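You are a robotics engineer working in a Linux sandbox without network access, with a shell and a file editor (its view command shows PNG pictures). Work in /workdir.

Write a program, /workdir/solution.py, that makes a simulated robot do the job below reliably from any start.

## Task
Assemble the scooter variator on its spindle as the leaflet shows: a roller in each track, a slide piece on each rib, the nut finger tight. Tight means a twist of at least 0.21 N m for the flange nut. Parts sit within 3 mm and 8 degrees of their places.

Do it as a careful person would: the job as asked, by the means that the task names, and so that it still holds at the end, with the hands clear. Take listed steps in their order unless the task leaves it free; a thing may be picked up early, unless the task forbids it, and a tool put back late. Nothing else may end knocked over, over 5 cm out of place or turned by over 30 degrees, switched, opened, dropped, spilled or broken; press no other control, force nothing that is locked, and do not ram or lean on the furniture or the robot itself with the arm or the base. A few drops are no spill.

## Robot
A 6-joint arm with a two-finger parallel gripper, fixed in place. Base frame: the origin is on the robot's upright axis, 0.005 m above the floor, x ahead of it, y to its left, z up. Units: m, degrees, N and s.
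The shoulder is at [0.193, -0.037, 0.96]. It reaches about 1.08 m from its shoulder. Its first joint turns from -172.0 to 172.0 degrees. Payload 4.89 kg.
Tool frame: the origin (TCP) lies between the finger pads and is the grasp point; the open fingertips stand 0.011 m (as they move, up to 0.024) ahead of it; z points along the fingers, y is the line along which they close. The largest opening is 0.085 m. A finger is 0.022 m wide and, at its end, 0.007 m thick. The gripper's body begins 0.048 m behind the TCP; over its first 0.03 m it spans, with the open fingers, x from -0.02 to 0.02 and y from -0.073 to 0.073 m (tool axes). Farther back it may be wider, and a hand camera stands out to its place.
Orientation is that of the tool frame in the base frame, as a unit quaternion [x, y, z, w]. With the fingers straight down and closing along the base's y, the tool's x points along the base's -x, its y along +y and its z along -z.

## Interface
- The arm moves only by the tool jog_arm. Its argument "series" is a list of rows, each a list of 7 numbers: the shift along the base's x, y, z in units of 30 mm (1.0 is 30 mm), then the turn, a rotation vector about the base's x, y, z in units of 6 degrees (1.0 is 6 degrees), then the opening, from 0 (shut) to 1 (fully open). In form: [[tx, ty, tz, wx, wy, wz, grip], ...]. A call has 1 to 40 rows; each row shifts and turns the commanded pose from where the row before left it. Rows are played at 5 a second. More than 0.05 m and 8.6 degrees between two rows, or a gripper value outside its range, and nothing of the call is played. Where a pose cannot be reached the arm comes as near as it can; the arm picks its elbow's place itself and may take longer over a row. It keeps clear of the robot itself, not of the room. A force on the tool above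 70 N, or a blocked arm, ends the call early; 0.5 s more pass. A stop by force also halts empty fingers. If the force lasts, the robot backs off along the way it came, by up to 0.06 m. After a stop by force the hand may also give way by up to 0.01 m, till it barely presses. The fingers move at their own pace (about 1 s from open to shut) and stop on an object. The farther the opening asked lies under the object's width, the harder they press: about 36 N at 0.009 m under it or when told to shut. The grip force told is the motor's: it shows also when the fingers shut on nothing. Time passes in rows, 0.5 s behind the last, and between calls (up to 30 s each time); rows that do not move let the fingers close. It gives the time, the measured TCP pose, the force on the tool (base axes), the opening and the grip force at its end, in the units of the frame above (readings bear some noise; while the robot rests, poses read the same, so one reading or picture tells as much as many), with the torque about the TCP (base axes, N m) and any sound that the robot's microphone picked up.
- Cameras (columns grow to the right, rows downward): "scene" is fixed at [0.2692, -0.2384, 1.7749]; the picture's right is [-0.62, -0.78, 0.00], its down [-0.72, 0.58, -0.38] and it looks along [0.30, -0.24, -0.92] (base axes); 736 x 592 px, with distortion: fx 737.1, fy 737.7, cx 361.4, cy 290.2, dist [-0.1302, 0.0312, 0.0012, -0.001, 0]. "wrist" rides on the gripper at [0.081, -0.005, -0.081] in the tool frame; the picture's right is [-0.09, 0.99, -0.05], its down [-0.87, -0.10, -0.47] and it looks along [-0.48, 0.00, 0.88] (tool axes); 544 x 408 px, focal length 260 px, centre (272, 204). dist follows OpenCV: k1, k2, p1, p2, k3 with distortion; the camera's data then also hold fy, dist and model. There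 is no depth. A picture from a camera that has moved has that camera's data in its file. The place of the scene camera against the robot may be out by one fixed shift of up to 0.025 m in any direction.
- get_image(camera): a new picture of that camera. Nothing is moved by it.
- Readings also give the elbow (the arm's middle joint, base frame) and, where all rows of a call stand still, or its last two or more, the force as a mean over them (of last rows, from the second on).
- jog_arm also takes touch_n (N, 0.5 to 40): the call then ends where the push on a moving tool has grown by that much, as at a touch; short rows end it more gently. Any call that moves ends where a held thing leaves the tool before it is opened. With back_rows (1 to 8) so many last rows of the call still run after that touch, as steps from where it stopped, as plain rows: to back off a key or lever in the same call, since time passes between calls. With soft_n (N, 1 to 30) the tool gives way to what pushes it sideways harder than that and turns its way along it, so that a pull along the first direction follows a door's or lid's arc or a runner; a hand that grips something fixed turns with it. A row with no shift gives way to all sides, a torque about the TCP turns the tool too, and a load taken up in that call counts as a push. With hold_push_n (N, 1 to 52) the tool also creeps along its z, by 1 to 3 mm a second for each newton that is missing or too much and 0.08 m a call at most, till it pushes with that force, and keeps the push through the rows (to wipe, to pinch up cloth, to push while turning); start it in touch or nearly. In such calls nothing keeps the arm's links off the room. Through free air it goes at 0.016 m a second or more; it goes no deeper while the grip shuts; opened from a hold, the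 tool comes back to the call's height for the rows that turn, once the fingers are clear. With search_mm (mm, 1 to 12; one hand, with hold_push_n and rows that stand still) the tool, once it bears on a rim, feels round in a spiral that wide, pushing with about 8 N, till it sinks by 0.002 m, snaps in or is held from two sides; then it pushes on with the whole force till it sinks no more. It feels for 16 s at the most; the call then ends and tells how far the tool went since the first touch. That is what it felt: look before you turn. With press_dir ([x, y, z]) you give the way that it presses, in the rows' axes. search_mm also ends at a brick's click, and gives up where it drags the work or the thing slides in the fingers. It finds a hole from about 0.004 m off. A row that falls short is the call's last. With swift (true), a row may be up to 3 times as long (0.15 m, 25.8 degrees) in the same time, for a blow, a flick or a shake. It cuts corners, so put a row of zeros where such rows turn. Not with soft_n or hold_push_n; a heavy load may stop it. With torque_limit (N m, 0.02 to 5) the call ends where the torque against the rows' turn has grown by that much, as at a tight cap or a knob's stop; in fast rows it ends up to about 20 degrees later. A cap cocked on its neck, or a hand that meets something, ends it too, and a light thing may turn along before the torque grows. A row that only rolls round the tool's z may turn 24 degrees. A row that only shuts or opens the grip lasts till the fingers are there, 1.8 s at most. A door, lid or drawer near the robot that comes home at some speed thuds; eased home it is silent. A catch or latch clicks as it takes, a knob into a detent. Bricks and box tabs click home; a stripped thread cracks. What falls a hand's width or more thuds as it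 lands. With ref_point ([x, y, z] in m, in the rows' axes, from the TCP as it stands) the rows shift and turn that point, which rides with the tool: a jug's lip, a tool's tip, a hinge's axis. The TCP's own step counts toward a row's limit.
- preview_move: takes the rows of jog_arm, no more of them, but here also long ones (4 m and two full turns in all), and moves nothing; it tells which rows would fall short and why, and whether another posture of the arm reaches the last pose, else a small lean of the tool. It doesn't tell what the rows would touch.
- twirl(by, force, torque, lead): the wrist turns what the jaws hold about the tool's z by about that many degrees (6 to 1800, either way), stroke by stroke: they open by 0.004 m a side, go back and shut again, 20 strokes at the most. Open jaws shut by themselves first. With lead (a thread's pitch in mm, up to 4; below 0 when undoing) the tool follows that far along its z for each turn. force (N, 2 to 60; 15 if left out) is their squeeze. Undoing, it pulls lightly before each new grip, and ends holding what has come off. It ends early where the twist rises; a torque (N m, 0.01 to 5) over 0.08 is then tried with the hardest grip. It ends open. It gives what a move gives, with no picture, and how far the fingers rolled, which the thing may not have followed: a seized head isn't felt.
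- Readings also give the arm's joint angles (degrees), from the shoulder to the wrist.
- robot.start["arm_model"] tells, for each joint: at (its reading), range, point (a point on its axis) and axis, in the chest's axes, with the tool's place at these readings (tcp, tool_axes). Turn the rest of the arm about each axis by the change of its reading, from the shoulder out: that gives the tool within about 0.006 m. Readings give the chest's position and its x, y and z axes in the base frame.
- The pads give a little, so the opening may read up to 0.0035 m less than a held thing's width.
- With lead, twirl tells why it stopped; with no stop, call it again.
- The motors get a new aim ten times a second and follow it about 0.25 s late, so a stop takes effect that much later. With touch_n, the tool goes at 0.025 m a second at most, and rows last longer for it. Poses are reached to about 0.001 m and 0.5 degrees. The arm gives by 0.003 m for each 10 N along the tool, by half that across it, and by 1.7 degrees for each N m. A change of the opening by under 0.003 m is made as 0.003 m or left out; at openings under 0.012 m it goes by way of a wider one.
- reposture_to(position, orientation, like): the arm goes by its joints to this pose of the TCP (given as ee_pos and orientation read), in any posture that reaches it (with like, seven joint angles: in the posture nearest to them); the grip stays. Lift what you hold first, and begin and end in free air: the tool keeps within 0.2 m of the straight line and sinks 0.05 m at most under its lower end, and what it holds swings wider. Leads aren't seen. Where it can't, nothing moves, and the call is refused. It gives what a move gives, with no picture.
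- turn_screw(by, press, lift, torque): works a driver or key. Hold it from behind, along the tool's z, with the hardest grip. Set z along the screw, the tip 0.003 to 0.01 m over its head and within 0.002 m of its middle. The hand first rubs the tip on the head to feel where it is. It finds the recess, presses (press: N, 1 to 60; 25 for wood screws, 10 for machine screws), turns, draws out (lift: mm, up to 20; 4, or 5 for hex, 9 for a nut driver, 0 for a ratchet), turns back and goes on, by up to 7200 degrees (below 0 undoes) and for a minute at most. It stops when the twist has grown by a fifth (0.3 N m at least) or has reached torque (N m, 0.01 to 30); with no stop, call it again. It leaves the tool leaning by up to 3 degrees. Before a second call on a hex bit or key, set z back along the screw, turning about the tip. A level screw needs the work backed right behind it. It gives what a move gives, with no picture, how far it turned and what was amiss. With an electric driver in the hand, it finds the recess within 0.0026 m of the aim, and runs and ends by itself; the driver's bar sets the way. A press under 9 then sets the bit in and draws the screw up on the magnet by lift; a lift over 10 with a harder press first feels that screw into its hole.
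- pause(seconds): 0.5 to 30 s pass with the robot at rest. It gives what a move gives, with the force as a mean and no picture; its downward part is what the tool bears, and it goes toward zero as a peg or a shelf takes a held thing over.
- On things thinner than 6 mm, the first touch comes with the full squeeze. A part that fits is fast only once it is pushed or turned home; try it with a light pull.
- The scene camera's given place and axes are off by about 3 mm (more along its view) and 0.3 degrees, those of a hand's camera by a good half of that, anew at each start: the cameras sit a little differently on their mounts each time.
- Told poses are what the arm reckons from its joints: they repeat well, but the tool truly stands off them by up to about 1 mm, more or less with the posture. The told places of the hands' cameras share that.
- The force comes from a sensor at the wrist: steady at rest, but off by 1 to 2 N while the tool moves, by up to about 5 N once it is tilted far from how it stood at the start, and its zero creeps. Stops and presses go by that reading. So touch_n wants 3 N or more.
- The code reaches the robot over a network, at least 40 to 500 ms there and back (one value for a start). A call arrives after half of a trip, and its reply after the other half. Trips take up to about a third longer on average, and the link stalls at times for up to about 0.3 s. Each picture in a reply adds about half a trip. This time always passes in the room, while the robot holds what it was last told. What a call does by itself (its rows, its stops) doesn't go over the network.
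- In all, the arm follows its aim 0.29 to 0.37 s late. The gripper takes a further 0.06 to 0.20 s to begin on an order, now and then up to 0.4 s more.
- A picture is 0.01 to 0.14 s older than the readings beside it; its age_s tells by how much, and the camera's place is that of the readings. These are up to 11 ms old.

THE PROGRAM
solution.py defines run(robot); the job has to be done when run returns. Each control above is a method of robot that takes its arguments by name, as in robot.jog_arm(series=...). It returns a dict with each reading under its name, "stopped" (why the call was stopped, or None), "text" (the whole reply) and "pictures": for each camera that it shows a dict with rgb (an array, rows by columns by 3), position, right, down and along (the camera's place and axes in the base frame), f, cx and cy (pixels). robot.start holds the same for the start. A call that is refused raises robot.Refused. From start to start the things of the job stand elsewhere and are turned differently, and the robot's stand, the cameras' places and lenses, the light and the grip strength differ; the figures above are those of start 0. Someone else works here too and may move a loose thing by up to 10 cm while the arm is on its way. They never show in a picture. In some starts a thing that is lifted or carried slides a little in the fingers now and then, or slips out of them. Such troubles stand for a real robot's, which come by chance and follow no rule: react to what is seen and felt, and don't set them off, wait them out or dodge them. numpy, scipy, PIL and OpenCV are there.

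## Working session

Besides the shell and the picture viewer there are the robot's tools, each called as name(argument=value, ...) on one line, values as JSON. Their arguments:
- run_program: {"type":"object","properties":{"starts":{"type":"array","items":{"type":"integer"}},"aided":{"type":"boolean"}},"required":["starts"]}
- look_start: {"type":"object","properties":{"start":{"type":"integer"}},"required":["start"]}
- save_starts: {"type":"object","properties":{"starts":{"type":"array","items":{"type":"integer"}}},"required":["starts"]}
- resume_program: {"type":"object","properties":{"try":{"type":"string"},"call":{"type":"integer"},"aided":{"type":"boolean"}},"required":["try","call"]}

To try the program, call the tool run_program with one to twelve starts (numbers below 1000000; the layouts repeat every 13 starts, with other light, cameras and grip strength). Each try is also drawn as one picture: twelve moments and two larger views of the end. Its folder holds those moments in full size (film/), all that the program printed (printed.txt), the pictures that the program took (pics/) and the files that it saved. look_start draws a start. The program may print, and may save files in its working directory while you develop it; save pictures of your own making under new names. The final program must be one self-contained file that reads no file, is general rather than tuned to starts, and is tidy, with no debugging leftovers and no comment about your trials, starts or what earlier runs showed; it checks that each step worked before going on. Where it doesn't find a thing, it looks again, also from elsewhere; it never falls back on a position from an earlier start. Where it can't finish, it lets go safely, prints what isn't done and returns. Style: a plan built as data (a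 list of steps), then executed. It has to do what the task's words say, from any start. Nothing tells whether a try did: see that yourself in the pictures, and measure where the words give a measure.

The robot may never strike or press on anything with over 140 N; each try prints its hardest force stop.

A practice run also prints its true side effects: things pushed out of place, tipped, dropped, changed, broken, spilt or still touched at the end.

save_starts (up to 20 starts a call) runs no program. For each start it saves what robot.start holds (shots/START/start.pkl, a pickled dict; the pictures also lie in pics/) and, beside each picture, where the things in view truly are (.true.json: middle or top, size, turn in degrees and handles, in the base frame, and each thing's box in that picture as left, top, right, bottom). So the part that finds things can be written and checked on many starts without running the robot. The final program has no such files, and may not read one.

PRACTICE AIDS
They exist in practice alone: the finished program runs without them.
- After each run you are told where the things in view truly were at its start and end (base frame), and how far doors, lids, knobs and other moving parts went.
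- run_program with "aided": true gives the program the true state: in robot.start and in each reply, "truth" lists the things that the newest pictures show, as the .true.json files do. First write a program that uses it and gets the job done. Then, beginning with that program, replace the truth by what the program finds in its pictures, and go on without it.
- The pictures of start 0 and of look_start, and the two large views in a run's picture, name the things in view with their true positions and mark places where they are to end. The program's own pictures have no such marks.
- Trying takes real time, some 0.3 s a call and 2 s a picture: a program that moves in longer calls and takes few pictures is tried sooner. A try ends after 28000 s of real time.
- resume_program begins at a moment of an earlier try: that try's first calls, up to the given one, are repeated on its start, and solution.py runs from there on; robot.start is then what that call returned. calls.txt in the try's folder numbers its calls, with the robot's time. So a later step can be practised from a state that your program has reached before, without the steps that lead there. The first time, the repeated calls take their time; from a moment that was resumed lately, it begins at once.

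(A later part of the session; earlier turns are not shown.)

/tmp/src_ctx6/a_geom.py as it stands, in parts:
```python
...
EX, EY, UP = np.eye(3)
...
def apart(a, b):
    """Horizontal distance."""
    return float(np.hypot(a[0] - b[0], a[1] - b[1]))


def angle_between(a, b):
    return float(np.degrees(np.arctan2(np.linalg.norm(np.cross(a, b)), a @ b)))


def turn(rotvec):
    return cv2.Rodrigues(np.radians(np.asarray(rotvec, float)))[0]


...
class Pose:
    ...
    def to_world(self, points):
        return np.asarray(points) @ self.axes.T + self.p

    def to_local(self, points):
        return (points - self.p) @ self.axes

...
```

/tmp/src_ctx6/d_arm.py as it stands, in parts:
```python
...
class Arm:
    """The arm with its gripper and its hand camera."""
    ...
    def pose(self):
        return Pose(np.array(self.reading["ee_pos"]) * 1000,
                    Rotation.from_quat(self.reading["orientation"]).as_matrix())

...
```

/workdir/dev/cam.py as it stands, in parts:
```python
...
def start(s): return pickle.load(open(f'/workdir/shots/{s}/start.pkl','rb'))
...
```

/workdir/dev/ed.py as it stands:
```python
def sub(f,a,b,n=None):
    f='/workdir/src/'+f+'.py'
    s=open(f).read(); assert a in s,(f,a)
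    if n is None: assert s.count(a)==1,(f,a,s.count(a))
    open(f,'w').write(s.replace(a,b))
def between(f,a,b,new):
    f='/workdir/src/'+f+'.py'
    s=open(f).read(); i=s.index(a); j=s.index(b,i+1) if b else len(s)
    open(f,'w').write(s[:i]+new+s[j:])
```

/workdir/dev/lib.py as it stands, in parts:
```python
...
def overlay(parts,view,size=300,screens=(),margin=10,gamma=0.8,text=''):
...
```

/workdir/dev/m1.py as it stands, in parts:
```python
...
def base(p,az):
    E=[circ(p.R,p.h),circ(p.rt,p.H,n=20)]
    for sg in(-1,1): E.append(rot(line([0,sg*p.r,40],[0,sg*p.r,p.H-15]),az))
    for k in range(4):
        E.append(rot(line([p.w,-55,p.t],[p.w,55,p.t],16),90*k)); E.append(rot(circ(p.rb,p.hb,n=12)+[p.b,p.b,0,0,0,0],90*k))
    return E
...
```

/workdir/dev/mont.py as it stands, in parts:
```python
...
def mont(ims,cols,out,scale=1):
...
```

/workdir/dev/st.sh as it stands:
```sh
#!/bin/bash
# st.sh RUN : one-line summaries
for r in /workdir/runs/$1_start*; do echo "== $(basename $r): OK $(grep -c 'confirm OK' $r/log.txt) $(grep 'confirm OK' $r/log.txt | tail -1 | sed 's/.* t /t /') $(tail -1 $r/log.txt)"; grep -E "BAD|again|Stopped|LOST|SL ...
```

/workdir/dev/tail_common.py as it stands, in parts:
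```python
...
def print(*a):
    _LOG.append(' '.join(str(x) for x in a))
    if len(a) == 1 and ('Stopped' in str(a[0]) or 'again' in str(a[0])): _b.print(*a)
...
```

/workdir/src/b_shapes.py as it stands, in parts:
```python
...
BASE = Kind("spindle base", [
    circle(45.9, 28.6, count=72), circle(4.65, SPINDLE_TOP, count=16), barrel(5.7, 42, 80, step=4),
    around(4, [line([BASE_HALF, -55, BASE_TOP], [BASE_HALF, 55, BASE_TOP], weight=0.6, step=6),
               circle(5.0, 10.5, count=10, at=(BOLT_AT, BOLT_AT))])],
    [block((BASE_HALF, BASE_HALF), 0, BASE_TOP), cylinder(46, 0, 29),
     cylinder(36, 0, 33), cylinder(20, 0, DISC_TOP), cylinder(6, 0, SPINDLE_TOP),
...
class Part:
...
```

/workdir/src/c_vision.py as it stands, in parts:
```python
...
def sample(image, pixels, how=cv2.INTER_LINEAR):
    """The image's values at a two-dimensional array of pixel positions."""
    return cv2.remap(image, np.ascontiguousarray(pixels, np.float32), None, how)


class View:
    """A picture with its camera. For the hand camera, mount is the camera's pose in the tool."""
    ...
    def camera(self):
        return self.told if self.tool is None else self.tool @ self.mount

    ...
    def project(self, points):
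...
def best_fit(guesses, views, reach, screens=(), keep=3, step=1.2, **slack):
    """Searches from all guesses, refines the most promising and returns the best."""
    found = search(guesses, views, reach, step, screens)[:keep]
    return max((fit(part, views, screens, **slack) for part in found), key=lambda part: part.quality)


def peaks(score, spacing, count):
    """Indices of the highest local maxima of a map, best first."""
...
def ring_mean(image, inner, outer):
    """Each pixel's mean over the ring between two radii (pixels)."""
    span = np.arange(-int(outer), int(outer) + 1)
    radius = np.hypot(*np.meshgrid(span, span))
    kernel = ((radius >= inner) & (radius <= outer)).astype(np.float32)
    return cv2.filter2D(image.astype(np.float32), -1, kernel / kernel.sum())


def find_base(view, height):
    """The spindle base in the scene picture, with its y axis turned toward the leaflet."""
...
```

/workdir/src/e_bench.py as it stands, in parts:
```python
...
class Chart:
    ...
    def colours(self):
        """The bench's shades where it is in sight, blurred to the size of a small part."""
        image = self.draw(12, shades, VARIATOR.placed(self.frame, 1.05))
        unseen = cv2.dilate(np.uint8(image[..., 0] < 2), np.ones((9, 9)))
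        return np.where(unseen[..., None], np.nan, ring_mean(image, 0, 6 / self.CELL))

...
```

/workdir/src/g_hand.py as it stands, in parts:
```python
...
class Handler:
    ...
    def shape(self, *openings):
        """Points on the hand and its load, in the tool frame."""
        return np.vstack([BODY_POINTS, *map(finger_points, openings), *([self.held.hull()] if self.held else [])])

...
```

run_program(starts=[39,40,41,42,43,44,45,46,47,48])

```text
start 39: the program ran to its end; ended at 998 s after 548 calls; force stops 0; side effects: none; picture: runs/025_start39/film.png
truly, at the start (base frame, m): steel drive bush middle [0.586, -0.378, 0.752], turned -45.0 degrees; sliding pulley middle [0.801, -0.302, 0.754], turned -142.0 degrees; green roller middle [0.57, -0.734, 0.743], turned 92.0 degrees; green roller middle [0.597, -0.427, 0.741], turned 57.0 degrees; green roller middle [0.639, -0.582, 0.743], turned -100.0 degrees; green roller middle [0.735, -0.324, 0.743], turned 19.0 degrees; green roller middle [0.467, -0.71, 0.743], turned 125.0 degrees; green roller middle [0.693, -0.295, 0.743], turned -176.0 degrees; gold ramp plate middle [0.845, -0.398, 0.742], turned -64.0 degrees; white slide piece middle [0.737, -0.534, 0.743], turned 177.0 degrees; white slide piece middle [0.662, -0.313, 0.743], turned 65.0 degrees; white slide piece middle [0.648, -0.281, 0.743], turned -17.0 degrees; black thrust washer middle [0.513, -0.529, 0.748], turned -158.0 degrees; flange nut middle [0.519, -0.37, 0.741], turned -50.0 degrees
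truly, at the end (base frame, m): sliding pulley middle [0.692, -0.442, 0.793], turned -151.0 degrees; green roller middle [0.711, -0.431, 0.793], turned 29.0 degrees; green roller middle [0.693, -0.42, 0.793], turned -91.0 degrees; gold ramp plate middle [0.692, -0.442, 0.814], turned -32.0 degrees; white slide piece middle [0.673, -0.473, 0.811], turned -121.0 degrees; white slide piece middle [0.729, -0.443, 0.811], turned -1.0 degrees; white slide piece middle [0.675, -0.41, 0.811], turned 118.0 degrees; black thrust washer middle [0.693, -0.441, 0.822], turned -54.0 degrees; flange nut middle [0.692, -0.441, 0.829], turned -63.0 degrees; scooter variator leaflet middle [0.844, -0.647, 0.875], turned -142.0 degrees
slide piece 1 onto a rib: the part slipped out of the fingers; trying again

start 40: the program ran to its end; ended at 852 s after 439 calls; force stops 0; side effects: none; picture: runs/025_start40/film.png
truly, at the start (base frame, m): steel drive bush middle [0.787, -0.077, 0.764], turned 10.0 degrees; sliding pulley middle [0.686, 0.299, 0.766], turned 136.0 degrees; green roller middle [0.869, 0.125, 0.755], turned 58.0 degrees; green roller middle [0.667, 0.2, 0.755], turned 177.0 degrees; green roller middle [0.697, -0.173, 0.755], turned 112.0 degrees; green roller middle [0.567, 0.05, 0.755], turned -171.0 degrees; green roller middle [0.757, -0.113, 0.755], turned -134.0 degrees; green roller middle [0.843, 0.051, 0.755], turned 169.0 degrees; gold ramp plate middle [0.835, 0.359, 0.754], turned 45.0 degrees; white slide piece middle [0.653, -0.061, 0.765], turned -161.0 degrees; white slide piece middle [0.545, -0.018, 0.755], turned 156.0 degrees; white slide piece middle [0.599, 0.316, 0.755], turned 56.0 degrees; black thrust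 washer middle [0.695, -0.036, 0.762], turned -109.0 degrees; flange nut middle [0.643, 0.421, 0.753], turned 150.0 degrees
truly, at the end (base frame, m): sliding pulley middle [0.746, 0.184, 0.803], turned 144.0 degrees; green roller middle [0.729, 0.196, 0.803], turned -36.0 degrees; green roller middle [0.748, 0.204, 0.803], turned -97.0 degrees; gold ramp plate middle [0.745, 0.184, 0.824], turned 24.0 degrees; white slide piece middle [0.71, 0.187, 0.821], turned 173.0 degrees; white slide piece middle [0.76, 0.151, 0.821], turned -66.0 degrees; white slide piece middle [0.766, 0.212, 0.821], turned 54.0 degrees; black thrust washer middle [0.746, 0.184, 0.831], turned -105.0 degrees; flange nut middle [0.746, 0.184, 0.839], turned -105.0 degrees; scooter variator leaflet middle [0.992, 0.084, 0.878], turned -99.0 degrees
thrust washer onto the spindle: the part slipped out of the fingers; trying again

start 41: the program ran to its end; ended at 1105 s after 558 calls; force stops 0; side effects: none; picture: runs/025_start41/film.png
truly, at the start (base frame, m): steel drive bush middle [0.663, 0.124, 0.75], turned 86.0 degrees; sliding pulley middle [0.778, 0.23, 0.752], turned -98.0 degrees; green roller middle [0.625, -0.23, 0.741], turned -143.0 degrees; green roller middle [0.642, 0.049, 0.741], turned -15.0 degrees; green roller middle [0.68, -0.232, 0.741], turned 162.0 degrees; green roller middle [0.861, 0.182, 0.743], turned 121.0 degrees; green roller middle [0.771, -0.173, 0.751], turned -173.0 degrees; green roller middle [0.922, 0.081, 0.741], turned 170.0 degrees; gold ramp plate middle [0.899, 0.181, 0.74], turned -93.0 degrees; white slide piece middle [0.953, 0.17, 0.741], turned -68.0 degrees; white slide piece middle [0.775, 0.096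, 0.747], turned -124.0 degrees; white slide piece middle [0.779, -0.095, 0.751], turned -69.0 degrees; black thrust washer middle [0.727, -0.157, 0.747], turned -93.0 degrees; flange nut middle [0.7, 0.259, 0.739], turned 42.0 degrees
truly, at the end (base frame, m): sliding pulley middle [0.81, 0.044, 0.792], turned -104.0 degrees; green roller middle [0.789, 0.038, 0.792], turned -163.0 degrees; gold ramp plate middle [0.81, 0.044, 0.813], turned -104.0 degrees; white slide piece middle [0.836, 0.071, 0.811], turned 45.0 degrees; white slide piece middle [0.773, 0.053, 0.811], turned 165.0 degrees; white slide piece middle [0.82, 0.008, 0.811], turned -74.0 degrees; black thrust washer middle [0.81, 0.044, 0.822], turned -78.0 degrees; flange nut middle [0.81, 0.044, 0.83], turned 65.0 degrees; scooter variator leaflet middle [1.037, -0.067, 0.864], turned -107.0 degrees
roller 4 into a track: the part slipped out of the fingers; trying again
slide piece 2 onto a rib: the part slipped out of the fingers; trying again

start 42: the program ran to its end; ended at 897 s after 452 calls; force stops 0; side effects: none; picture: runs/025_start42/film.png
truly, at the start (base frame, m): steel drive bush middle [0.696, 0.168, 0.761], turned -45.0 degrees; sliding pulley middle [0.629, 0.221, 0.764], turned 151.0 degrees; green roller middle [0.719, -0.013, 0.762], turned 49.0 degrees; green roller middle [0.619, -0.137, 0.752], turned -49.0 degrees; green roller middle [0.703, -0.156, 0.752], turned -19.0 degrees; green roller middle [0.872, -0.157, 0.752], turned 28.0 degrees; green roller middle [0.874, 0.195, 0.752], turned -44.0 degrees; green roller middle [0.686, 0.068, 0.752], turned 174.0 degrees; gold ramp plate middle [0.855, 0.305, 0.751], turned 137.0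 degrees; white slide piece middle [0.658, 0.134, 0.752], turned -35.0 degrees; white slide piece middle [0.78, 0.254, 0.752], turned 41.0 degrees; white slide piece middle [0.917, 0.155, 0.752], turned 104.0 degrees; black thrust washer middle [0.714, -0.102, 0.757], turned -87.0 degrees; flange nut middle [0.612, 0.083, 0.75], turned -162.0 degrees
truly, at the end (base frame, m): sliding pulley middle [0.782, 0.135, 0.803], turned 140.0 degrees; gold ramp plate middle [0.782, 0.135, 0.825], turned 140.0 degrees; white slide piece middle [0.744, 0.142, 0.822], turned 172.0 degrees; white slide piece middle [0.806, 0.164, 0.822], turned 50.0 degrees; white slide piece middle [0.795, 0.099, 0.822], turned -70.0 degrees; flange nut middle [0.782, 0.135, 0.841], turned 10.0 degrees; scooter variator leaflet middle [1.055, 0.071, 0.878], turned -105.0 degrees
slide piece 2 onto a rib: the slide piece is not where it was seen; trying again

start 43: the program ran to its end; ended at 6 s after 6 calls; force stops 0; side effects: none; picture: runs/025_start43/film.png
truly, at the start (base frame, m): steel drive bush middle [0.62, 0.098, 0.758], turned 99.0 degrees; sliding pulley middle [0.633, 0.399, 0.761], turned -140.0 degrees; green roller middle [0.725, 0.079, 0.759], turned 56.0 degrees; green roller middle [0.77, 0.165, 0.759], turned 6.0 degrees; green roller middle [0.925, 0.156, 0.749], turned -106.0 degrees; green roller middle [0.855, -0.004, 0.747], turned 150.0 degrees; green roller middle [0.619, 0.181, 0.749], turned -61.0 degrees; green roller middle [0.833, 0.33, 0.755], turned -138.0 degrees; gold ramp plate middle [0.88, 0.399, 0.748], turned -92.0 degrees; white slide piece middle [0.685, 0.208, 0.749], turned -70.0 degrees; white slide piece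 middle [0.853, 0.27, 0.755], turned -30.0 degrees; white slide piece middle [0.696, 0.244, 0.749], turned 109.0 degrees; black thrust washer middle [0.751, 0.038, 0.754], turned -99.0 degrees; flange nut middle [0.686, 0.305, 0.747], turned -3.0 degrees
truly, at the end (base frame, m): steel drive bush middle [0.62, 0.098, 0.758], turned 99.0 degrees; sliding pulley middle [0.633, 0.399, 0.761], turned -140.0 degrees; green roller middle [0.725, 0.079, 0.759], turned 56.0 degrees; green roller middle [0.77, 0.165, 0.759], turned 6.0 degrees; green roller middle [0.925, 0.156, 0.749], turned -106.0 degrees; green roller middle [0.855, -0.004, 0.747], turned 150.0 degrees; green roller middle [0.619, 0.181, 0.749], turned -61.0 degrees; green roller middle [0.833, 0.33, 0.755], turned -138.0 degrees; gold ramp plate middle [0.88, 0.399, 0.748], turned -92.0 degrees; white slide piece middle [0.685, 0.208, 0.749], turned -70.0 degrees; white slide piece middle [0.853, 0.27, 0.755], turned -30.0 degrees; white slide piece middle [0.696, 0.244, 0.749], turned 109.0 degrees; black thrust washer middle [0.751, 0.038, 0.754], turned -99.0 degrees; flange nut middle [0.686, 0.305, 0.747], turned -3.0 degrees
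Stopped: the spindle was not found

start 44: the program ran to its end; ended at 1310 s after 582 calls; force stops 0; side effects: none; picture: runs/025_start44/film.png
truly, at the start (base frame, m): steel drive bush middle [0.72, 0.281, 0.751], turned -45.0 degrees; sliding pulley middle [0.784, 0.385, 0.753], turned -64.0 degrees; green roller middle [0.848, 0.114, 0.742], turned 0.0 degrees; green roller middle [0.804, 0.148, 0.742], turned 11.0 degrees; green roller middle [0.945, -0.092, 0.742], turned 176.0 degrees; green roller middle [0.942, 0.216, 0.747], turned 133.0 degrees; green roller middle [0.976, -0.026, 0.742], turned 4.0 degrees; green roller middle [0.825, 0.027, 0.752], turned 23.0 degrees; gold ramp plate middle [0.959, 0.374, 0.741], turned -95.0 degrees; white slide piece middle [0.794, 0.196, 0.742], turned 25.0 degrees; white slide piece middle [0.716, 0.192, 0.742], turned -86.0 degrees; white slide piece middle [0.811, 0.07, 0.752], turned 38.0 degrees; black thrust washer middle [0.875, 0.041, 0.747], turned -117.0 degrees; flange nut middle [0.855, 0.3, 0.74], turned 28.0 degrees
truly, at the end (base frame, m): sliding pulley middle [0.888, 0.202, 0.792], turned -87.0 degrees; green roller middle [0.887, 0.225, 0.792], turned -87.0 degrees; green roller middle [0.869, 0.212, 0.791], turned -27.0 degrees; gold ramp plate middle [0.888, 0.202, 0.813], turned -88.0 degrees; white slide piece middle [0.907, 0.171, 0.81], turned -57.0 degrees; white slide piece middle [0.851, 0.201, 0.81], turned -178.0 degrees; white slide piece middle [0.905, 0.235, 0.81], turned 62.0 degrees; black thrust washer middle [0.887, 0.202, 0.821], turned -102.0 degrees; flange nut middle [0.888, 0.202, 0.828], turned -178.0 degrees; scooter variator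 leaflet middle [1.153, 0.121, 0.862], turned -87.0 degrees

start 45: the program ran to its end; ended at 1073 s after 523 calls; force stops 0; side effects: none; picture: runs/025_start45/film.png
truly, at the start (base frame, m): steel drive bush middle [0.717, 0.271, 0.764], turned -63.0 degrees; sliding pulley middle [0.754, 0.411, 0.766], turned 13.0 degrees; green roller middle [0.686, -0.066, 0.755], turned 65.0 degrees; green roller middle [0.748, 0.211, 0.755], turned 94.0 degrees; green roller middle [0.99, -0.016, 0.755], turned -35.0 degrees; green roller middle [0.673, 0.125, 0.755], turned -59.0 degrees; green roller middle [0.665, 0.011, 0.755], turned 128.0 degrees; green roller middle [0.703, 0.242, 0.755], turned -120.0 degrees; gold ramp plate middle [0.907, 0.385, 0.754], turned -102.0 degrees; white slide piece middle [0.659, 0.214, 0.755], turned -134.0 degrees; white slide piece middle [0.823, -0.061, 0.755], turned -144.0 degrees; white slide piece middle [0.938, 0.19, 0.755], turned -126.0 degrees; black thrust washer middle [0.853, 0.026, 0.761], turned -76.0 degrees; flange nut middle [0.865, 0.311, 0.753], turned 120.0 degrees
truly, at the end (base frame, m): sliding pulley middle [0.853, 0.228, 0.805], turned 20.0 degrees; gold ramp plate middle [0.853, 0.228, 0.826], turned -100.0 degrees; white slide piece middle [0.816, 0.234, 0.824], turned 170.0 degrees; white slide piece middle [0.877, 0.257, 0.824], turned 49.0 degrees; white slide piece middle [0.865, 0.193, 0.824], turned -70.0 degrees; black thrust washer middle [0.853, 0.228, 0.834], turned -62.0 degrees; flange nut middle [0.853, 0.228, 0.842], turned -109.0 degrees; scooter variator leaflet middle [1.119, 0.228, 0.87], turned -91.0 degrees
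roller 4 into a track: the fingers did not close on the part as planned; trying again

start 46: the program ran to its end; ended at 882 s after 416 calls; force stops 0; side effects: none; picture: runs/025_start46/film.png
truly, at the start (base frame, m): steel drive bush middle [0.684, 0.228, 0.751], turned -46.0 degrees; sliding pulley middle [0.73, 0.341, 0.754], turned 169.0 degrees; green roller middle [0.62, 0.099, 0.742], turned -2.0 degrees; green roller middle [0.818, 0.015, 0.752], turned -10.0 degrees; green roller middle [0.656, -0.16, 0.742], turned -165.0 degrees; green roller middle [0.835, 0.293, 0.742], turned 34.0 degrees; green roller middle [0.92, 0.194, 0.742], turned 1.0 degrees; green roller middle [0.865, 0.215, 0.748], turned 18.0 degrees; gold ramp plate middle [0.84, 0.358, 0.741], turned -30.0 degrees; white slide piece middle [0.656, 0.259, 0.742], turned 134.0 degrees; white slide piece middle [0.663, -0.104, 0.742], turned -94.0 degrees; white slide piece middle [0.656, 0.146, 0.742], turned -94.0 degrees; black thrust washer middle [0.778, 0.046, 0.748], turned -113.0 degrees; flange nut middle [0.692, 0.186, 0.74], turned -144.0 degrees
truly, at the end (base frame, m): sliding pulley middle [0.813, 0.191, 0.793], turned 141.0 degrees; gold ramp plate middle [0.813, 0.191, 0.814], turned -99.0 degrees; white slide piece middle [0.777, 0.197, 0.811], turned 171.0 degrees; white slide piece middle [0.836, 0.22, 0.811], turned 53.0 degrees; white slide piece middle [0.826, 0.157, 0.811], turned -69.0 degrees; black thrust washer middle [0.813, 0.191, 0.822], turned -97.0 degrees; flange nut middle [0.813, 0.191, 0.83], turned -38.0 degrees; scooter variator leaflet middle [1.065, 0.114, 0.857], turned -95.0 degrees

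start 47: the program ran to its end; ended at 1091 s after 509 calls; force stops 0; side effects: none; picture: runs/025_start47/film.png
truly, at the start (base frame, m): steel drive bush middle [0.315, 0.598, 0.752], turned -74.0 degrees; sliding pulley middle [0.123, 0.493, 0.754], turned 177.0 degrees; green roller middle [0.212, 0.553, 0.743], turned -59.0 degrees; green roller middle [0.128, 0.768, 0.743], turned 38.0 degrees; green roller middle [0.247, 0.579, 0.743], turned -94.0 degrees; green roller middle [0.406, 0.875, 0.743], turned 148.0 degrees; green roller middle [0.329, 0.794, 0.753], turned -76.0 degrees; green roller middle [0.259, 0.627, 0.743], turned 5.0 degrees; gold ramp plate middle [-0.007, 0.565, 0.742], turned 37.0 degrees; white slide piece middle [0.129, 0.594, 0.749], turned -21.0 degrees; white slide piece middle [0.072, 0.708, 0.743], turned 178.0 degrees; white slide piece middle [0.31, 0.919, 0.743], turned -80.0 degrees; black thrust washer middle [0.268, 0.732, 0.749], turned 40.0 degrees; flange nut middle [0.452, 0.829, 0.742], turned 164.0 degrees
truly, at the end (base frame, m): sliding pulley middle [0.153, 0.643, 0.792], turned 168.0 degrees; gold ramp plate middle [0.152, 0.643, 0.812], turned 48.0 degrees; white slide piece middle [0.119, 0.631, 0.81], turned -162.0 degrees; white slide piece middle [0.16, 0.678, 0.81], turned 79.0 degrees; white slide piece middle [0.18, 0.618, 0.81], turned -41.0 degrees; black thrust washer middle [0.153, 0.643, 0.82], turned -37.0 degrees; flange nut middle [0.153, 0.643, 0.828], turned -79.0 degrees; scooter variator leaflet middle [-0.013, 0.854, 0.862], turned 63.0 degrees
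slide piece 3 onto a rib: the slide piece is not where it was seen; trying again

start 48: the program ran to its end; ended at 909 s after 436 calls; force stops 0; side effects: none; picture: runs/025_start48/film.png
truly, at the start (base frame, m): steel drive bush middle [0.54, -0.319, 0.767], turned 90.0 degrees; sliding pulley middle [0.542, -0.225, 0.769], turned 127.0 degrees; green roller middle [0.67, -0.376, 0.763], turned -167.0 degrees; green roller middle [0.648, -0.206, 0.76], turned 48.0 degrees; green roller middle [0.533, -0.554, 0.767], turned -126.0 degrees; green roller middle [0.494, -0.452, 0.757], turned 57.0 degrees; green roller middle [0.715, -0.42, 0.758], turned 136.0 degrees; green roller middle [0.412, -0.436, 0.758], turned 2.0 degrees; gold ramp plate middle [0.688, -0.221, 0.757], turned -91.0 degrees; white slide piece middle [0.448, -0.5, 0.758], turned 62.0 degrees; white slide piece middle [0.501, -0.419, 0.756], turned 75.0 degrees; white slide piece middle [0.482, -0.358, 0.758], turned 75.0 degrees; black thrust washer middle [0.57, -0.613, 0.763], turned -73.0 degrees; flange nut middle [0.495, -0.399, 0.756], turned -112.0 degrees
truly, at the end (base frame, m): sliding pulley middle [0.611, -0.408, 0.808], turned 146.0 degrees; gold ramp plate middle [0.611, -0.408, 0.83], turned -94.0 degrees; white slide piece middle [0.628, -0.442, 0.828], turned -63.0 degrees; white slide piece middle [0.574, -0.405, 0.828], turned 176.0 degrees; black thrust washer middle [0.611, -0.408, 0.838], turned -119.0 degrees; flange nut middle [0.611, -0.408, 0.846], turned -36.0 degrees; scooter variator leaflet middle [0.863, -0.442, 0.879], turned -90.0 degrees
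```

```bash
cd /workdir && N=12 W=130 dev/st.sh 025; cat runs/025_start43/log.txt; grep -h "rough q" runs/0[12]*/log.txt | sort | uniq -c | awk '{printf "%s×%s ", $4,$1}'; ls runs/025_start43/pics; cat dev/t_scene.py
```

```text
== 025_start39: OK 14 t 994.9 real 757 s, cpu 55 s
  not level 0.65
  set down [  45.   -105.      7.52] left 1.6 lean [-24.  25.   0.] drop 1.4
LOST stopped in row 9: the held thing left the tool; the commanded pose is now the measured one 588.6 [ 21.83 113.53  79.39]
slide piece 1 onto a rib: the part slipped out of the fingers; trying again
== 025_start40: OK 14 t 848.6 real 650 s, cpu 60 s
LOST stopped in row 3: the held thing left the tool; the commanded pose is now the measured one 601.3 [224.69 -14.54  56.05]
thrust washer onto the spindle: the part slipped out of the fingers; trying again
== 025_start41: OK 14 t 1101.4 real 797 s, cpu 63 s
  set down [ -75.   -105.      8.27] left 0.7 lean [0. 0. 0.] drop -0.1
LOST stopped in row 5: the held thing left the tool; the commanded pose is now the measured one 346.2 [-63.33  89.91  80.84]
roller 4 into a track: the part slipped out of the fingers; trying again
  set down [-75.   105.     7.69] left 0.2 lean [-32. -35.   0.] drop 1.9
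LOST stopped in row 38: the held thing left the tool; the commanded pose is now the measured one 688.1 [-34.12  19.03 125.34]
slide piece 2 onto a rib: the part slipped out of the fingers; trying again
  set down [-90.   105.     4.96] left 3.2 lean [0. 0. 0.] drop 2.5
  set down [-90.   105.     8.27] left 1.0 lean [-20. -29.   0.] drop 0.8
== 025_start42: OK 14 t 893.6 real 646 s, cpu 51 s
slide piece 2 onto a rib: the slide piece is not where it was seen; trying again
== 025_start43: OK 0  real 10 s, cpu 3 s
Stopped: the spindle was not found
== 025_start44: OK 14 t 1306.0 real 865 s, cpu 58 s
  set down [ -45.   -105.      7.49] left 1.2 lean [0. 0. 0.] drop 0.4
  set down [ -60.   -135.      6.58] left 1.1 lean [  4. -20.   0.] drop 0.3
== 025_start45: OK 14 t 1068.7 real 798 s, cpu 63 s
roller 4 into a track: the fingers did not close on the part as planned; trying again
  set down [-135.    -90.      6.62] left 0.6 lean [ 3. -9.  0.] drop -0.2
== 025_start46: OK 14 t 878.5 real 691 s, cpu 49 s
  in hand 20 [ 0.28 -0.01 -0.33] [ 0.01  4.71 -0.56] q 0.38 0.78 px 2.3 open 27.2 SLID
   STOP stopped in row 3: it sank and bears again, or is held from two sides; the commanded pose is now the measured o 171.5
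  search [ 2.75 -1.14  0.08] stopped in row 3: it sank and bears again, or is held from two sides; the commanded pose is now the m
  in hand 22 [ 0.19 -0.02 -0.94] [ 0.   -4.95 -0.99] q 0.32 0.70 px 3.3 open 27.2 SLID
  in hand 87 [0.11 0.01 1.7 ] [-0.    4.19 -0.05] q 0.37 0.49 px 2.1 open 9.5 SLID
== 025_start47: OK 14 t 1087.4 real 805 s, cpu 58 s
  set down [-105.     15.      7.89] left 0.9 lean [0. 0. 0.] drop 0.2
  set down [195.   120.     7.36] left 1.6 lean [ 8. -5.  0.] drop 0.9
  set down [120.   120.     6.46] left 0.7 lean [-6.  8.  0.] drop 0.0
slide piece 3 onto a rib: the slide piece is not where it was seen; trying again
  set down [195.   120.     6.22] left 0.4 lean [10. -3.  0.] drop -0.4
== 025_start48: OK 14 t 906.5 real 667 s, cpu 51 s
  set down [-150.     30.      6.72] left 0.2 lean [7. 7. 0.] drop -0.5
  set down [  45.   -135.      8.21] left 0.1 lean [-34.   9.   0.] drop 2.4
rough q 0.28
rough q 0.27
rough q 0.27
Stopped: the spindle was not found
Not done: find the spindle and the parts; clear the spindle base; drive bush onto the spindle; sliding pulley over the bush; roller 1 into a track; roller 2 into a track; roller 3 into a track; roller 4 into a track; roller 5 into a track; roller 6 into a track; count the rollers; ramp plate over the ribs; slide piece 1 onto a rib; slide piece 2 onto a rib; slide piece 3 onto a rib; count the slide pieces; thrust washer onto the spindle; flange nut on and finger tight; take the hand clear
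real 10 s, cpu 3 s
0.27×2 0.28×1 0.76×1 0.83×5 0.84×1 0.85×12 0.86×16 0.87×9 0.88×14 0.89×6 0.90×1 000_scene.json
000_scene.png
000_wrist.json
000_wrist.png
002_scene.json
002_scene.png
004_scene.json
004_scene.png
006_scene.json
006_scene.png
from lib import *
ims=[]
for s in sorted((int(s) for s in os.listdir('shots')),key=lambda s:(s%13,s)):
    v=View(start(s)['pictures']['scene']); t=time.time()
    b=find_base(v,745); print(s,s%13,b.pose.p.round(),round(b.pose.yaw,1),round(b.scale,3),round(b.quality,2),round(time.time()-t,1))
    ims.append(overlay(b,v,200,text=str(s)))
mont(ims,8,'v/a.png')
```

View /workdir/runs/025_start43/pics/000_scene.png

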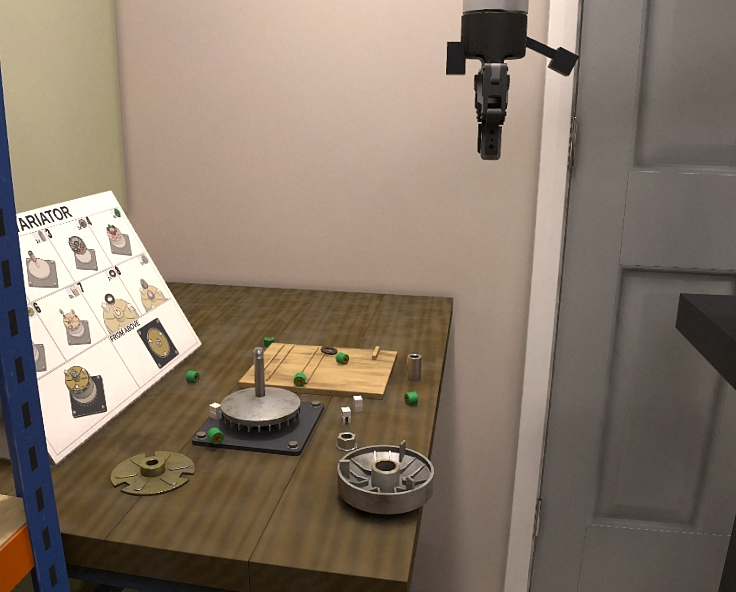

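save_starts(starts=[43,1001,1002,1003,1004,1005,1006,1007,1008,1009,1010,1011,1012,1013,1014,1015,1016,1017,1018,1019])

```text
shots/43: start.pkl, pics/000_scene.true.json, pics/000_wrist.true.json
shots/1001: start.pkl, pics/000_scene.true.json, pics/000_wrist.true.json
shots/1002: start.pkl, pics/000_scene.true.json, pics/000_wrist.true.json
shots/1003: start.pkl, pics/000_scene.true.json, pics/000_wrist.true.json
shots/1004: start.pkl, pics/000_scene.true.json, pics/000_wrist.true.json
shots/1005: start.pkl, pics/000_scene.true.json, pics/000_wrist.true.json
start 1006: the simulator could not run this start; take another
shots/1007: start.pkl, pics/000_scene.true.json, pics/000_wrist.true.json
shots/1008: start.pkl, pics/000_scene.true.json, pics/000_wrist.true.json
shots/1009: start.pkl, pics/000_scene.true.json, pics/000_wrist.true.json
shots/1010: start.pkl, pics/000_scene.true.json, pics/000_wrist.true.json
shots/1011: start.pkl, pics/000_scene.true.json, pics/000_wrist.true.json
shots/1012: start.pkl, pics/000_scene.true.json, pics/000_wrist.true.json
shots/1013: start.pkl, pics/000_scene.true.json, pics/000_wrist.true.json
shots/1014: start.pkl, pics/000_scene.true.json, pics/000_wrist.true.json
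shots/1015: start.pkl, pics/000_scene.true.json, pics/000_wrist.true.json
shots/1016: start.pkl, pics/000_scene.true.json, pics/000_wrist.true.json
shots/1017: start.pkl, pics/000_scene.true.json, pics/000_wrist.true.json
shots/1018: start.pkl, pics/000_scene.true.json, pics/000_wrist.true.json
start 1019: the simulator could not run this start; take another
```

save_starts(starts=[1020,1021,1022,1023,1024,1025,1026,1027,1028,1029,1030,1031,1032,1033,1034,1035,1036,1037,1038,1039])

```text
shots/1020: start.pkl, pics/000_scene.true.json, pics/000_wrist.true.json
shots/1021: start.pkl, pics/000_scene.true.json, pics/000_wrist.true.json
shots/1022: start.pkl, pics/000_scene.true.json, pics/000_wrist.true.json
shots/1023: start.pkl, pics/000_scene.true.json, pics/000_wrist.true.json
shots/1024: start.pkl, pics/000_scene.true.json, pics/000_wrist.true.json
shots/1025: start.pkl, pics/000_scene.true.json, pics/000_wrist.true.json
shots/1026: start.pkl, pics/000_scene.true.json, pics/000_wrist.true.json
shots/1027: start.pkl, pics/000_scene.true.json, pics/000_wrist.true.json
shots/1028: start.pkl, pics/000_scene.true.json, pics/000_wrist.true.json
shots/1029: start.pkl, pics/000_scene.true.json, pics/000_wrist.true.json
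shots/1030: start.pkl, pics/000_scene.true.json, pics/000_wrist.true.json
shots/1031: start.pkl, pics/000_scene.true.json, pics/000_wrist.true.json
shots/1032: start.pkl, pics/000_scene.true.json, pics/000_wrist.true.json
shots/1033: start.pkl, pics/000_scene.true.json, pics/000_wrist.true.json
shots/1034: start.pkl, pics/000_scene.true.json, pics/000_wrist.true.json
shots/1035: start.pkl, pics/000_scene.true.json, pics/000_wrist.true.json
shots/1036: start.pkl, pics/000_scene.true.json, pics/000_wrist.true.json
shots/1037: start.pkl, pics/000_scene.true.json, pics/000_wrist.true.json
shots/1038: start.pkl, pics/000_scene.true.json, pics/000_wrist.true.json
shots/1039: start.pkl, pics/000_scene.true.json, pics/000_wrist.true.json
```

```bash
cd /workdir && cat > dev/t_scene.py <<'E'
from lib import *
import lib
ims=[]; _p=peaks
for s in sorted((int(s) for s in os.listdir('shots') if os.path.exists(f'shots/{s}/start.pkl')),key=lambda s:(s%13,s)):
    v=View(start(s)['pictures']['scene']); t=time.time(); qs=[]
    _bf=best_fit
    def bf(*a,**k):
        r=_bf(*a,**k); qs.append(round(float(r.quality),2)); return r
    lib.best_fit=bf
    b=find_base(v,745); lib.best_fit=_bf
    pitch=90-angle_between(v.camera.axes[:,2],-UP)
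    if b.quality<0.75 or np.argmax(qs)>0 or os.environ.get('ALL'): print(s,s%13,b.pose.p.round(),round(b.pose.yaw),round(b.scale,3),qs,'pitch %.0f dist %.0f'%(pitch,np.linalg.norm(v.camera.p-b.pose.p)),round(time.time()-t,1)); ims.append(overlay(b,v,200,text=str(s)))
    else: print('%d:%.0f/%.0f'%(s%13,b.pose.yaw,pitch),end=' ')
if ims: mont(ims,8,'v/a.png')
E
PYTHONPATH=dev python dev/t_scene.py
```

```text
Traceback (most recent call last):
  File "/workdir/dev/t_scene.py", line 1, in <module>
    from lib import *
  File "/workdir/dev/lib.py", line 3, in <module>
    exec(compile(''.join(open(f).read() for f in sorted(glob.glob('/workdir/src/*.py'))),'solution','exec'))
    ~~~~^^^^^^^^^^^^^^^^^^^^^^^^^^^^^^^^^^^^^^^^^^^^^^^^^^^^^^^^^^^^^^^^^^^^^^^^^^^^^^^^^^^^^^^^^^^^^^^^^^^^
  File "solution", line 13, in <module>
    for q in (visible_edges(p,view,screens)[1]-c+h)*z: cv2.circle(im,(int(round(q[0])),int(round(q[1]))),1 if size>=250 else 0,(0,0,255),-1)
    ^^
ModuleNotFoundError: No module named 'cv2'
```

```bash
cd /workdir && python dev/t_scene.py
```

```text
0:-144/67 13 0 [ 685. -448.  745.] -144 1.004 [0.24, 0.86, 0.21] pitch 78 dist 1015 0.8
0:-144/66 0:-143/67 0:-143/67 1300 0 [ 684. -463.  745.] -143 1.02 [0.22, 0.8, 0.15] pitch 14 dist 877 0.9
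1:-99/72 1:-100/75 1:-100/70 1:-99/72 1028 1 [1003.  259.  745.] 166 0.949 [0.19, 0.25, 0.19] pitch 71 dist 1177 0.9
1:-99/66 2:-104/25 2:-104/73 2:-105/36 2:-105/43 2:-105/44 2:-104/24 3:-99/78 3:-100/69 3:-99/70 3:-99/78 1030 3 [786. 143. 745.] -99 1.044 [0.09, 0.87, 0.18] pitch 69 dist 1031 0.9
3:-100/35 4:-93/80 4:-93/71 43 4 [797.  86. 745.] -90 0.996 [0.2, 0.28, 0.23] pitch 16 dist 1023 0.9
4:-93/38 4:-93/39 4:-93/70 4:-93/33 5:-95/45 5:-95/43 5:-95/52 5:-95/70 6:-96/81 6:-97/69 6:-96/70 6:-96/75 6:-97/72 1306 6 [846. 226. 745.] -97 1.024 [0.27, 0.88, 0.17] pitch 75 dist 1109 0.9
7:-100/38 7:-100/69 7:-100/70 7:-100/73 7:-100/72 7:-100/66 8 8 [160. 641. 745.] 52 0.989 [0.18, 0.86, 0.19] pitch 79 dist 1047 0.9
8:51/82 8:51/67 8:51/69 8:51/73 8:51/50 9:-92/73 9:-91/74 9:-91/78 9:-91/71 9:-92/73 9:-91/50 9:-92/68 10:-76/72 10:-76/51 10:-75/70 1024 10 [1267. -205.  745.] -97 1.06 [0.16, 0.02, 0.1] pitch 11 dist 1386 0.9
10:-75/68 10:-75/71 11:-102/79 11:-102/72 11:-102/39 11:-102/77 11:-102/40 11:-102/74 12:-91/75 12:-91/72 12:-91/67 12:-90/73 12:-90/73 12:-90/71 
```

```bash
cd /workdir && python - <<'E'
import cv2,numpy as np
ims=[cv2.imread(f'shots/{s}/pics/000_scene.png') for s in (1028,1024,1300)]
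print([i.shape for i in ims])
cv2.imwrite('v/a.png',np.hstack([cv2.resize(i,(int(i.shape[1]*480/i.shape[0]),480),interpolation=cv2.INTER_AREA) for i in ims]))
E
```

```text
[(592, 736, 3), (592, 736, 3), (592, 736, 3)]
```

View /workdir/v/a.png

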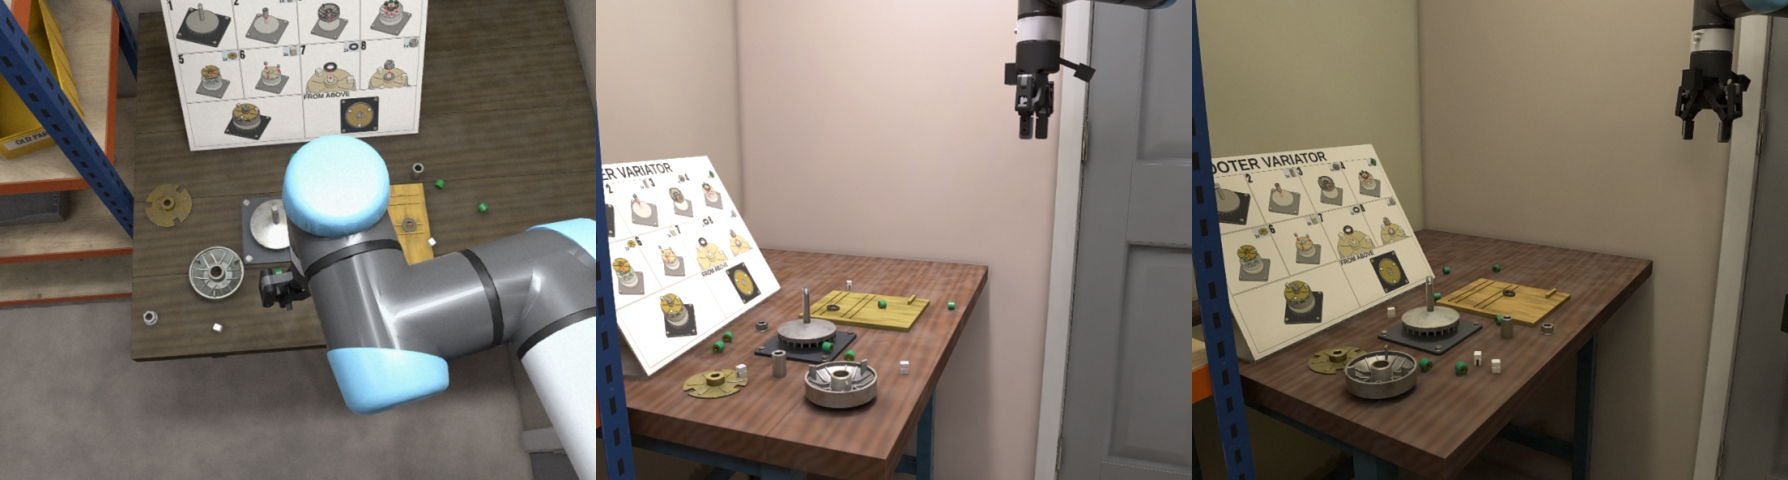

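```bash
cd /workdir/dev && python - <<'E'
from ed import *
between('c_vision','def find_base(view','' ,'''def find_base(view, middle):
    """The spindle base in a picture, at the height of that point and within the arm's reach of it."""
    cell = 4.0
    span = np.arange(-1000, 1000, cell)
    ground = middle + np.dstack(np.broadcast_arrays(*np.meshgrid(span, span), 0))
    pixels = view.project(ground + UP * 30)
    rgb = np.log(sample(view.rgb, pixels) + 10.0)
    grey, blue = rgb.mean(2), rgb[..., 2] - rgb[..., 0]
    disc, rim = (10 / cell, 40 / cell), (49 / cell, 60 / cell)
    mottle = np.sqrt(np.maximum(ring_mean(grey ** 2, *disc) - ring_mean(grey, *disc) ** 2, 0))
    score = (ring_mean(grey, *disc) - np.maximum(ring_mean(grey, *rim), ring_mean(grey, 65 / cell, 95 / cell))
             - mottle + ring_mean(blue, *rim) - ring_mean(blue, 90 / cell, 110 / cell))
    score[ring_mean(sample(view.free, pixels, cv2.INTER_NEAREST), 0, 110 / cell) < 0.9] = score.min()
    return max((best_fit([Part(BASE, Pose(ground[at], turn(UP * yaw)), scale)
                          for yaw in range(0, 90, 5) for scale in (0.92, 0.96, 1, 1.04, 1.08)],
                         [view], 16, step=2, growth=0.03, shift=(5, 5, 0.01))
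                for at in peaks(score, 40 / cell, 10)), key=lambda part: part.quality)


def face_leaflet(base, views):
    """The square base's pose, with its y axis turned away from the robot and toward the white leaflet."""
    def whiteness(pose):
        patch = pose.to_world([[x, y, 0] for x in range(-100, 200, 15) for y in range(200, 380, 15)])
        return max(np.mean(view.colours(patch).min(1) ** 2) for view in views) * (pose.p @ pose.axes[:, 1] > 0)

    return max((base.pose @ Pose([0, 0, 0], turn(UP * by)) for by in (0, 90, 180, 270)), key=whiteness)

''')
E
cat > t_scene.py <<'E'
from lib import *
import lib
S=sorted((int(s) for s in os.listdir('/workdir/shots') if os.path.exists(f'/workdir/shots/{s}/start.pkl')),key=lambda s:(s%13,s))
for s in S[int(sys.argv[1])::2]:
    class R: start=start(s)
    arm=Arm(R); v=View(R.start['pictures']['scene']); w=View(R.start['pictures']['wrist'],arm.pose,arm.mount); mid=np.r_[arm.links.shoulder[:2],745]
    qs=[]; _bf=best_fit
    def bf(*a,**k):
        r=_bf(*a,**k); qs.append(r.quality); return r
    lib.best_fit=bf; b=find_base(v,mid); lib.best_fit=_bf; bw=find_base(w,mid)
    best=max(b,bw,key=lambda p:p.quality); f=face_leaflet(best,[v,w])
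    def wh(pose,view):
        patch = pose.to_world([[x, y, 0] for x in range(-100, 200, 15) for y in range(200, 380, 15)])
        return int(np.mean(view.colours(patch).min(1) ** 2)/1000*(pose.p @ pose.axes[:, 1] > 0))
    W=[[wh(f@Pose([0,0,0],turn(UP*a)),x) for a in (0,90,270)] for x in (v,w)]
    print(s%13,s,'q %.2f #%d wq %.2f'%(b.quality,np.argmax(qs),bw.quality),f.p[:2].round(),round(f.yaw),W[0][0],max(W[0][1:]),'|',W[1][0],max(W[1][1:]),'tcp',f.to_local(arm.pose.p).round(),'r %.0f'%apart(arm.pose.p,arm.links.shoulder))
E
(python t_scene.py 0 > /tmp/a1.txt & python t_scene.py 1 > /tmp/a2.txt; wait); sort -n /tmp/a1.txt /tmp/a2.txt | tr -d '[]' | sed 's/\. / /g' | awk '{if($1!=l || $4<0.75 || $5!="#0" || $11<2.5*$12 || $15>0.5*$11) print; l=$1}' | tr -s ' '
```

```text
0 13 q 0.86 #1 wq 0.91 691 -436 -143 40 8 | 18 5 tcp -89 -326 371 r 522
1 1 q 0.89 #0 wq 0.82 744 187 -99 40 4 | 24 6 tcp 319 -144 368 r 502
1 1028 q 0.31 #6 wq 0.88 749 183 -100 31 3 | 45 4 tcp 61 -201 302 r 506
2 1003 q 0.86 #0 wq 0.82 822 39 -105 26 2 | 7 2 tcp -44 -454 280 r 386
3 1004 q 0.90 #0 wq 0.82 785 136 -99 22 4 | 15 1 tcp -28 -264 307 r 512
3 3 q 0.88 #1 wq 0.89 779 137 -99 44 6 | 0 1 tcp 8 -368 280 r 403
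4 1005 q 0.86 #0 wq 0.14 790 256 -93 20 1 | 7 0 tcp 505 -338 325 r 432
5 1032 q 0.85 #0 wq 0.28 898 194 -95 33 2 | 6 1 tcp 435 -462 348 r 396
5 18 q 0.89 #1 wq 0.35 878 196 -95 39 3 | 8 1 tcp 157 -310 276 r 501
6 1007 q 0.84 #0 wq 0.82 861 228 -96 36 5 | 20 1 tcp -7 -414 388 r 480
6 1306 q 0.88 #1 wq 0.26 846 226 -97 45 6 | 3 0 tcp 506 -375 283 r 423
7 1008 q 0.84 #0 wq 0.27 820 201 -100 20 4 | 15 2 tcp 188 -236 325 r 498
8 1009 q 0.89 #0 wq 0.26 154 649 52 24 7 | 2 11 tcp -108 315 338 r 791
8 1308 q 0.89 #0 wq 0.62 153 630 51 23 6 | 2 12 tcp -136 358 298 r 794
9 1010 q 0.87 #0 wq 0.87 618 -405 -91 41 8 | 16 4 tcp 45 -360 339 r 483
10 10 q 0.88 #0 wq 0.24 816 113 -76 24 4 | 14 1 tcp -291 -361 333 r 452
11 1012 q 0.86 #1 wq 0.29 881 61 -102 27 2 | 38 2 tcp 430 -316 351 r 513
12 1013 q 0.85 #0 wq 0.79 808 309 -91 30 4 | 15 2 tcp -162 -402 341 r 588
```

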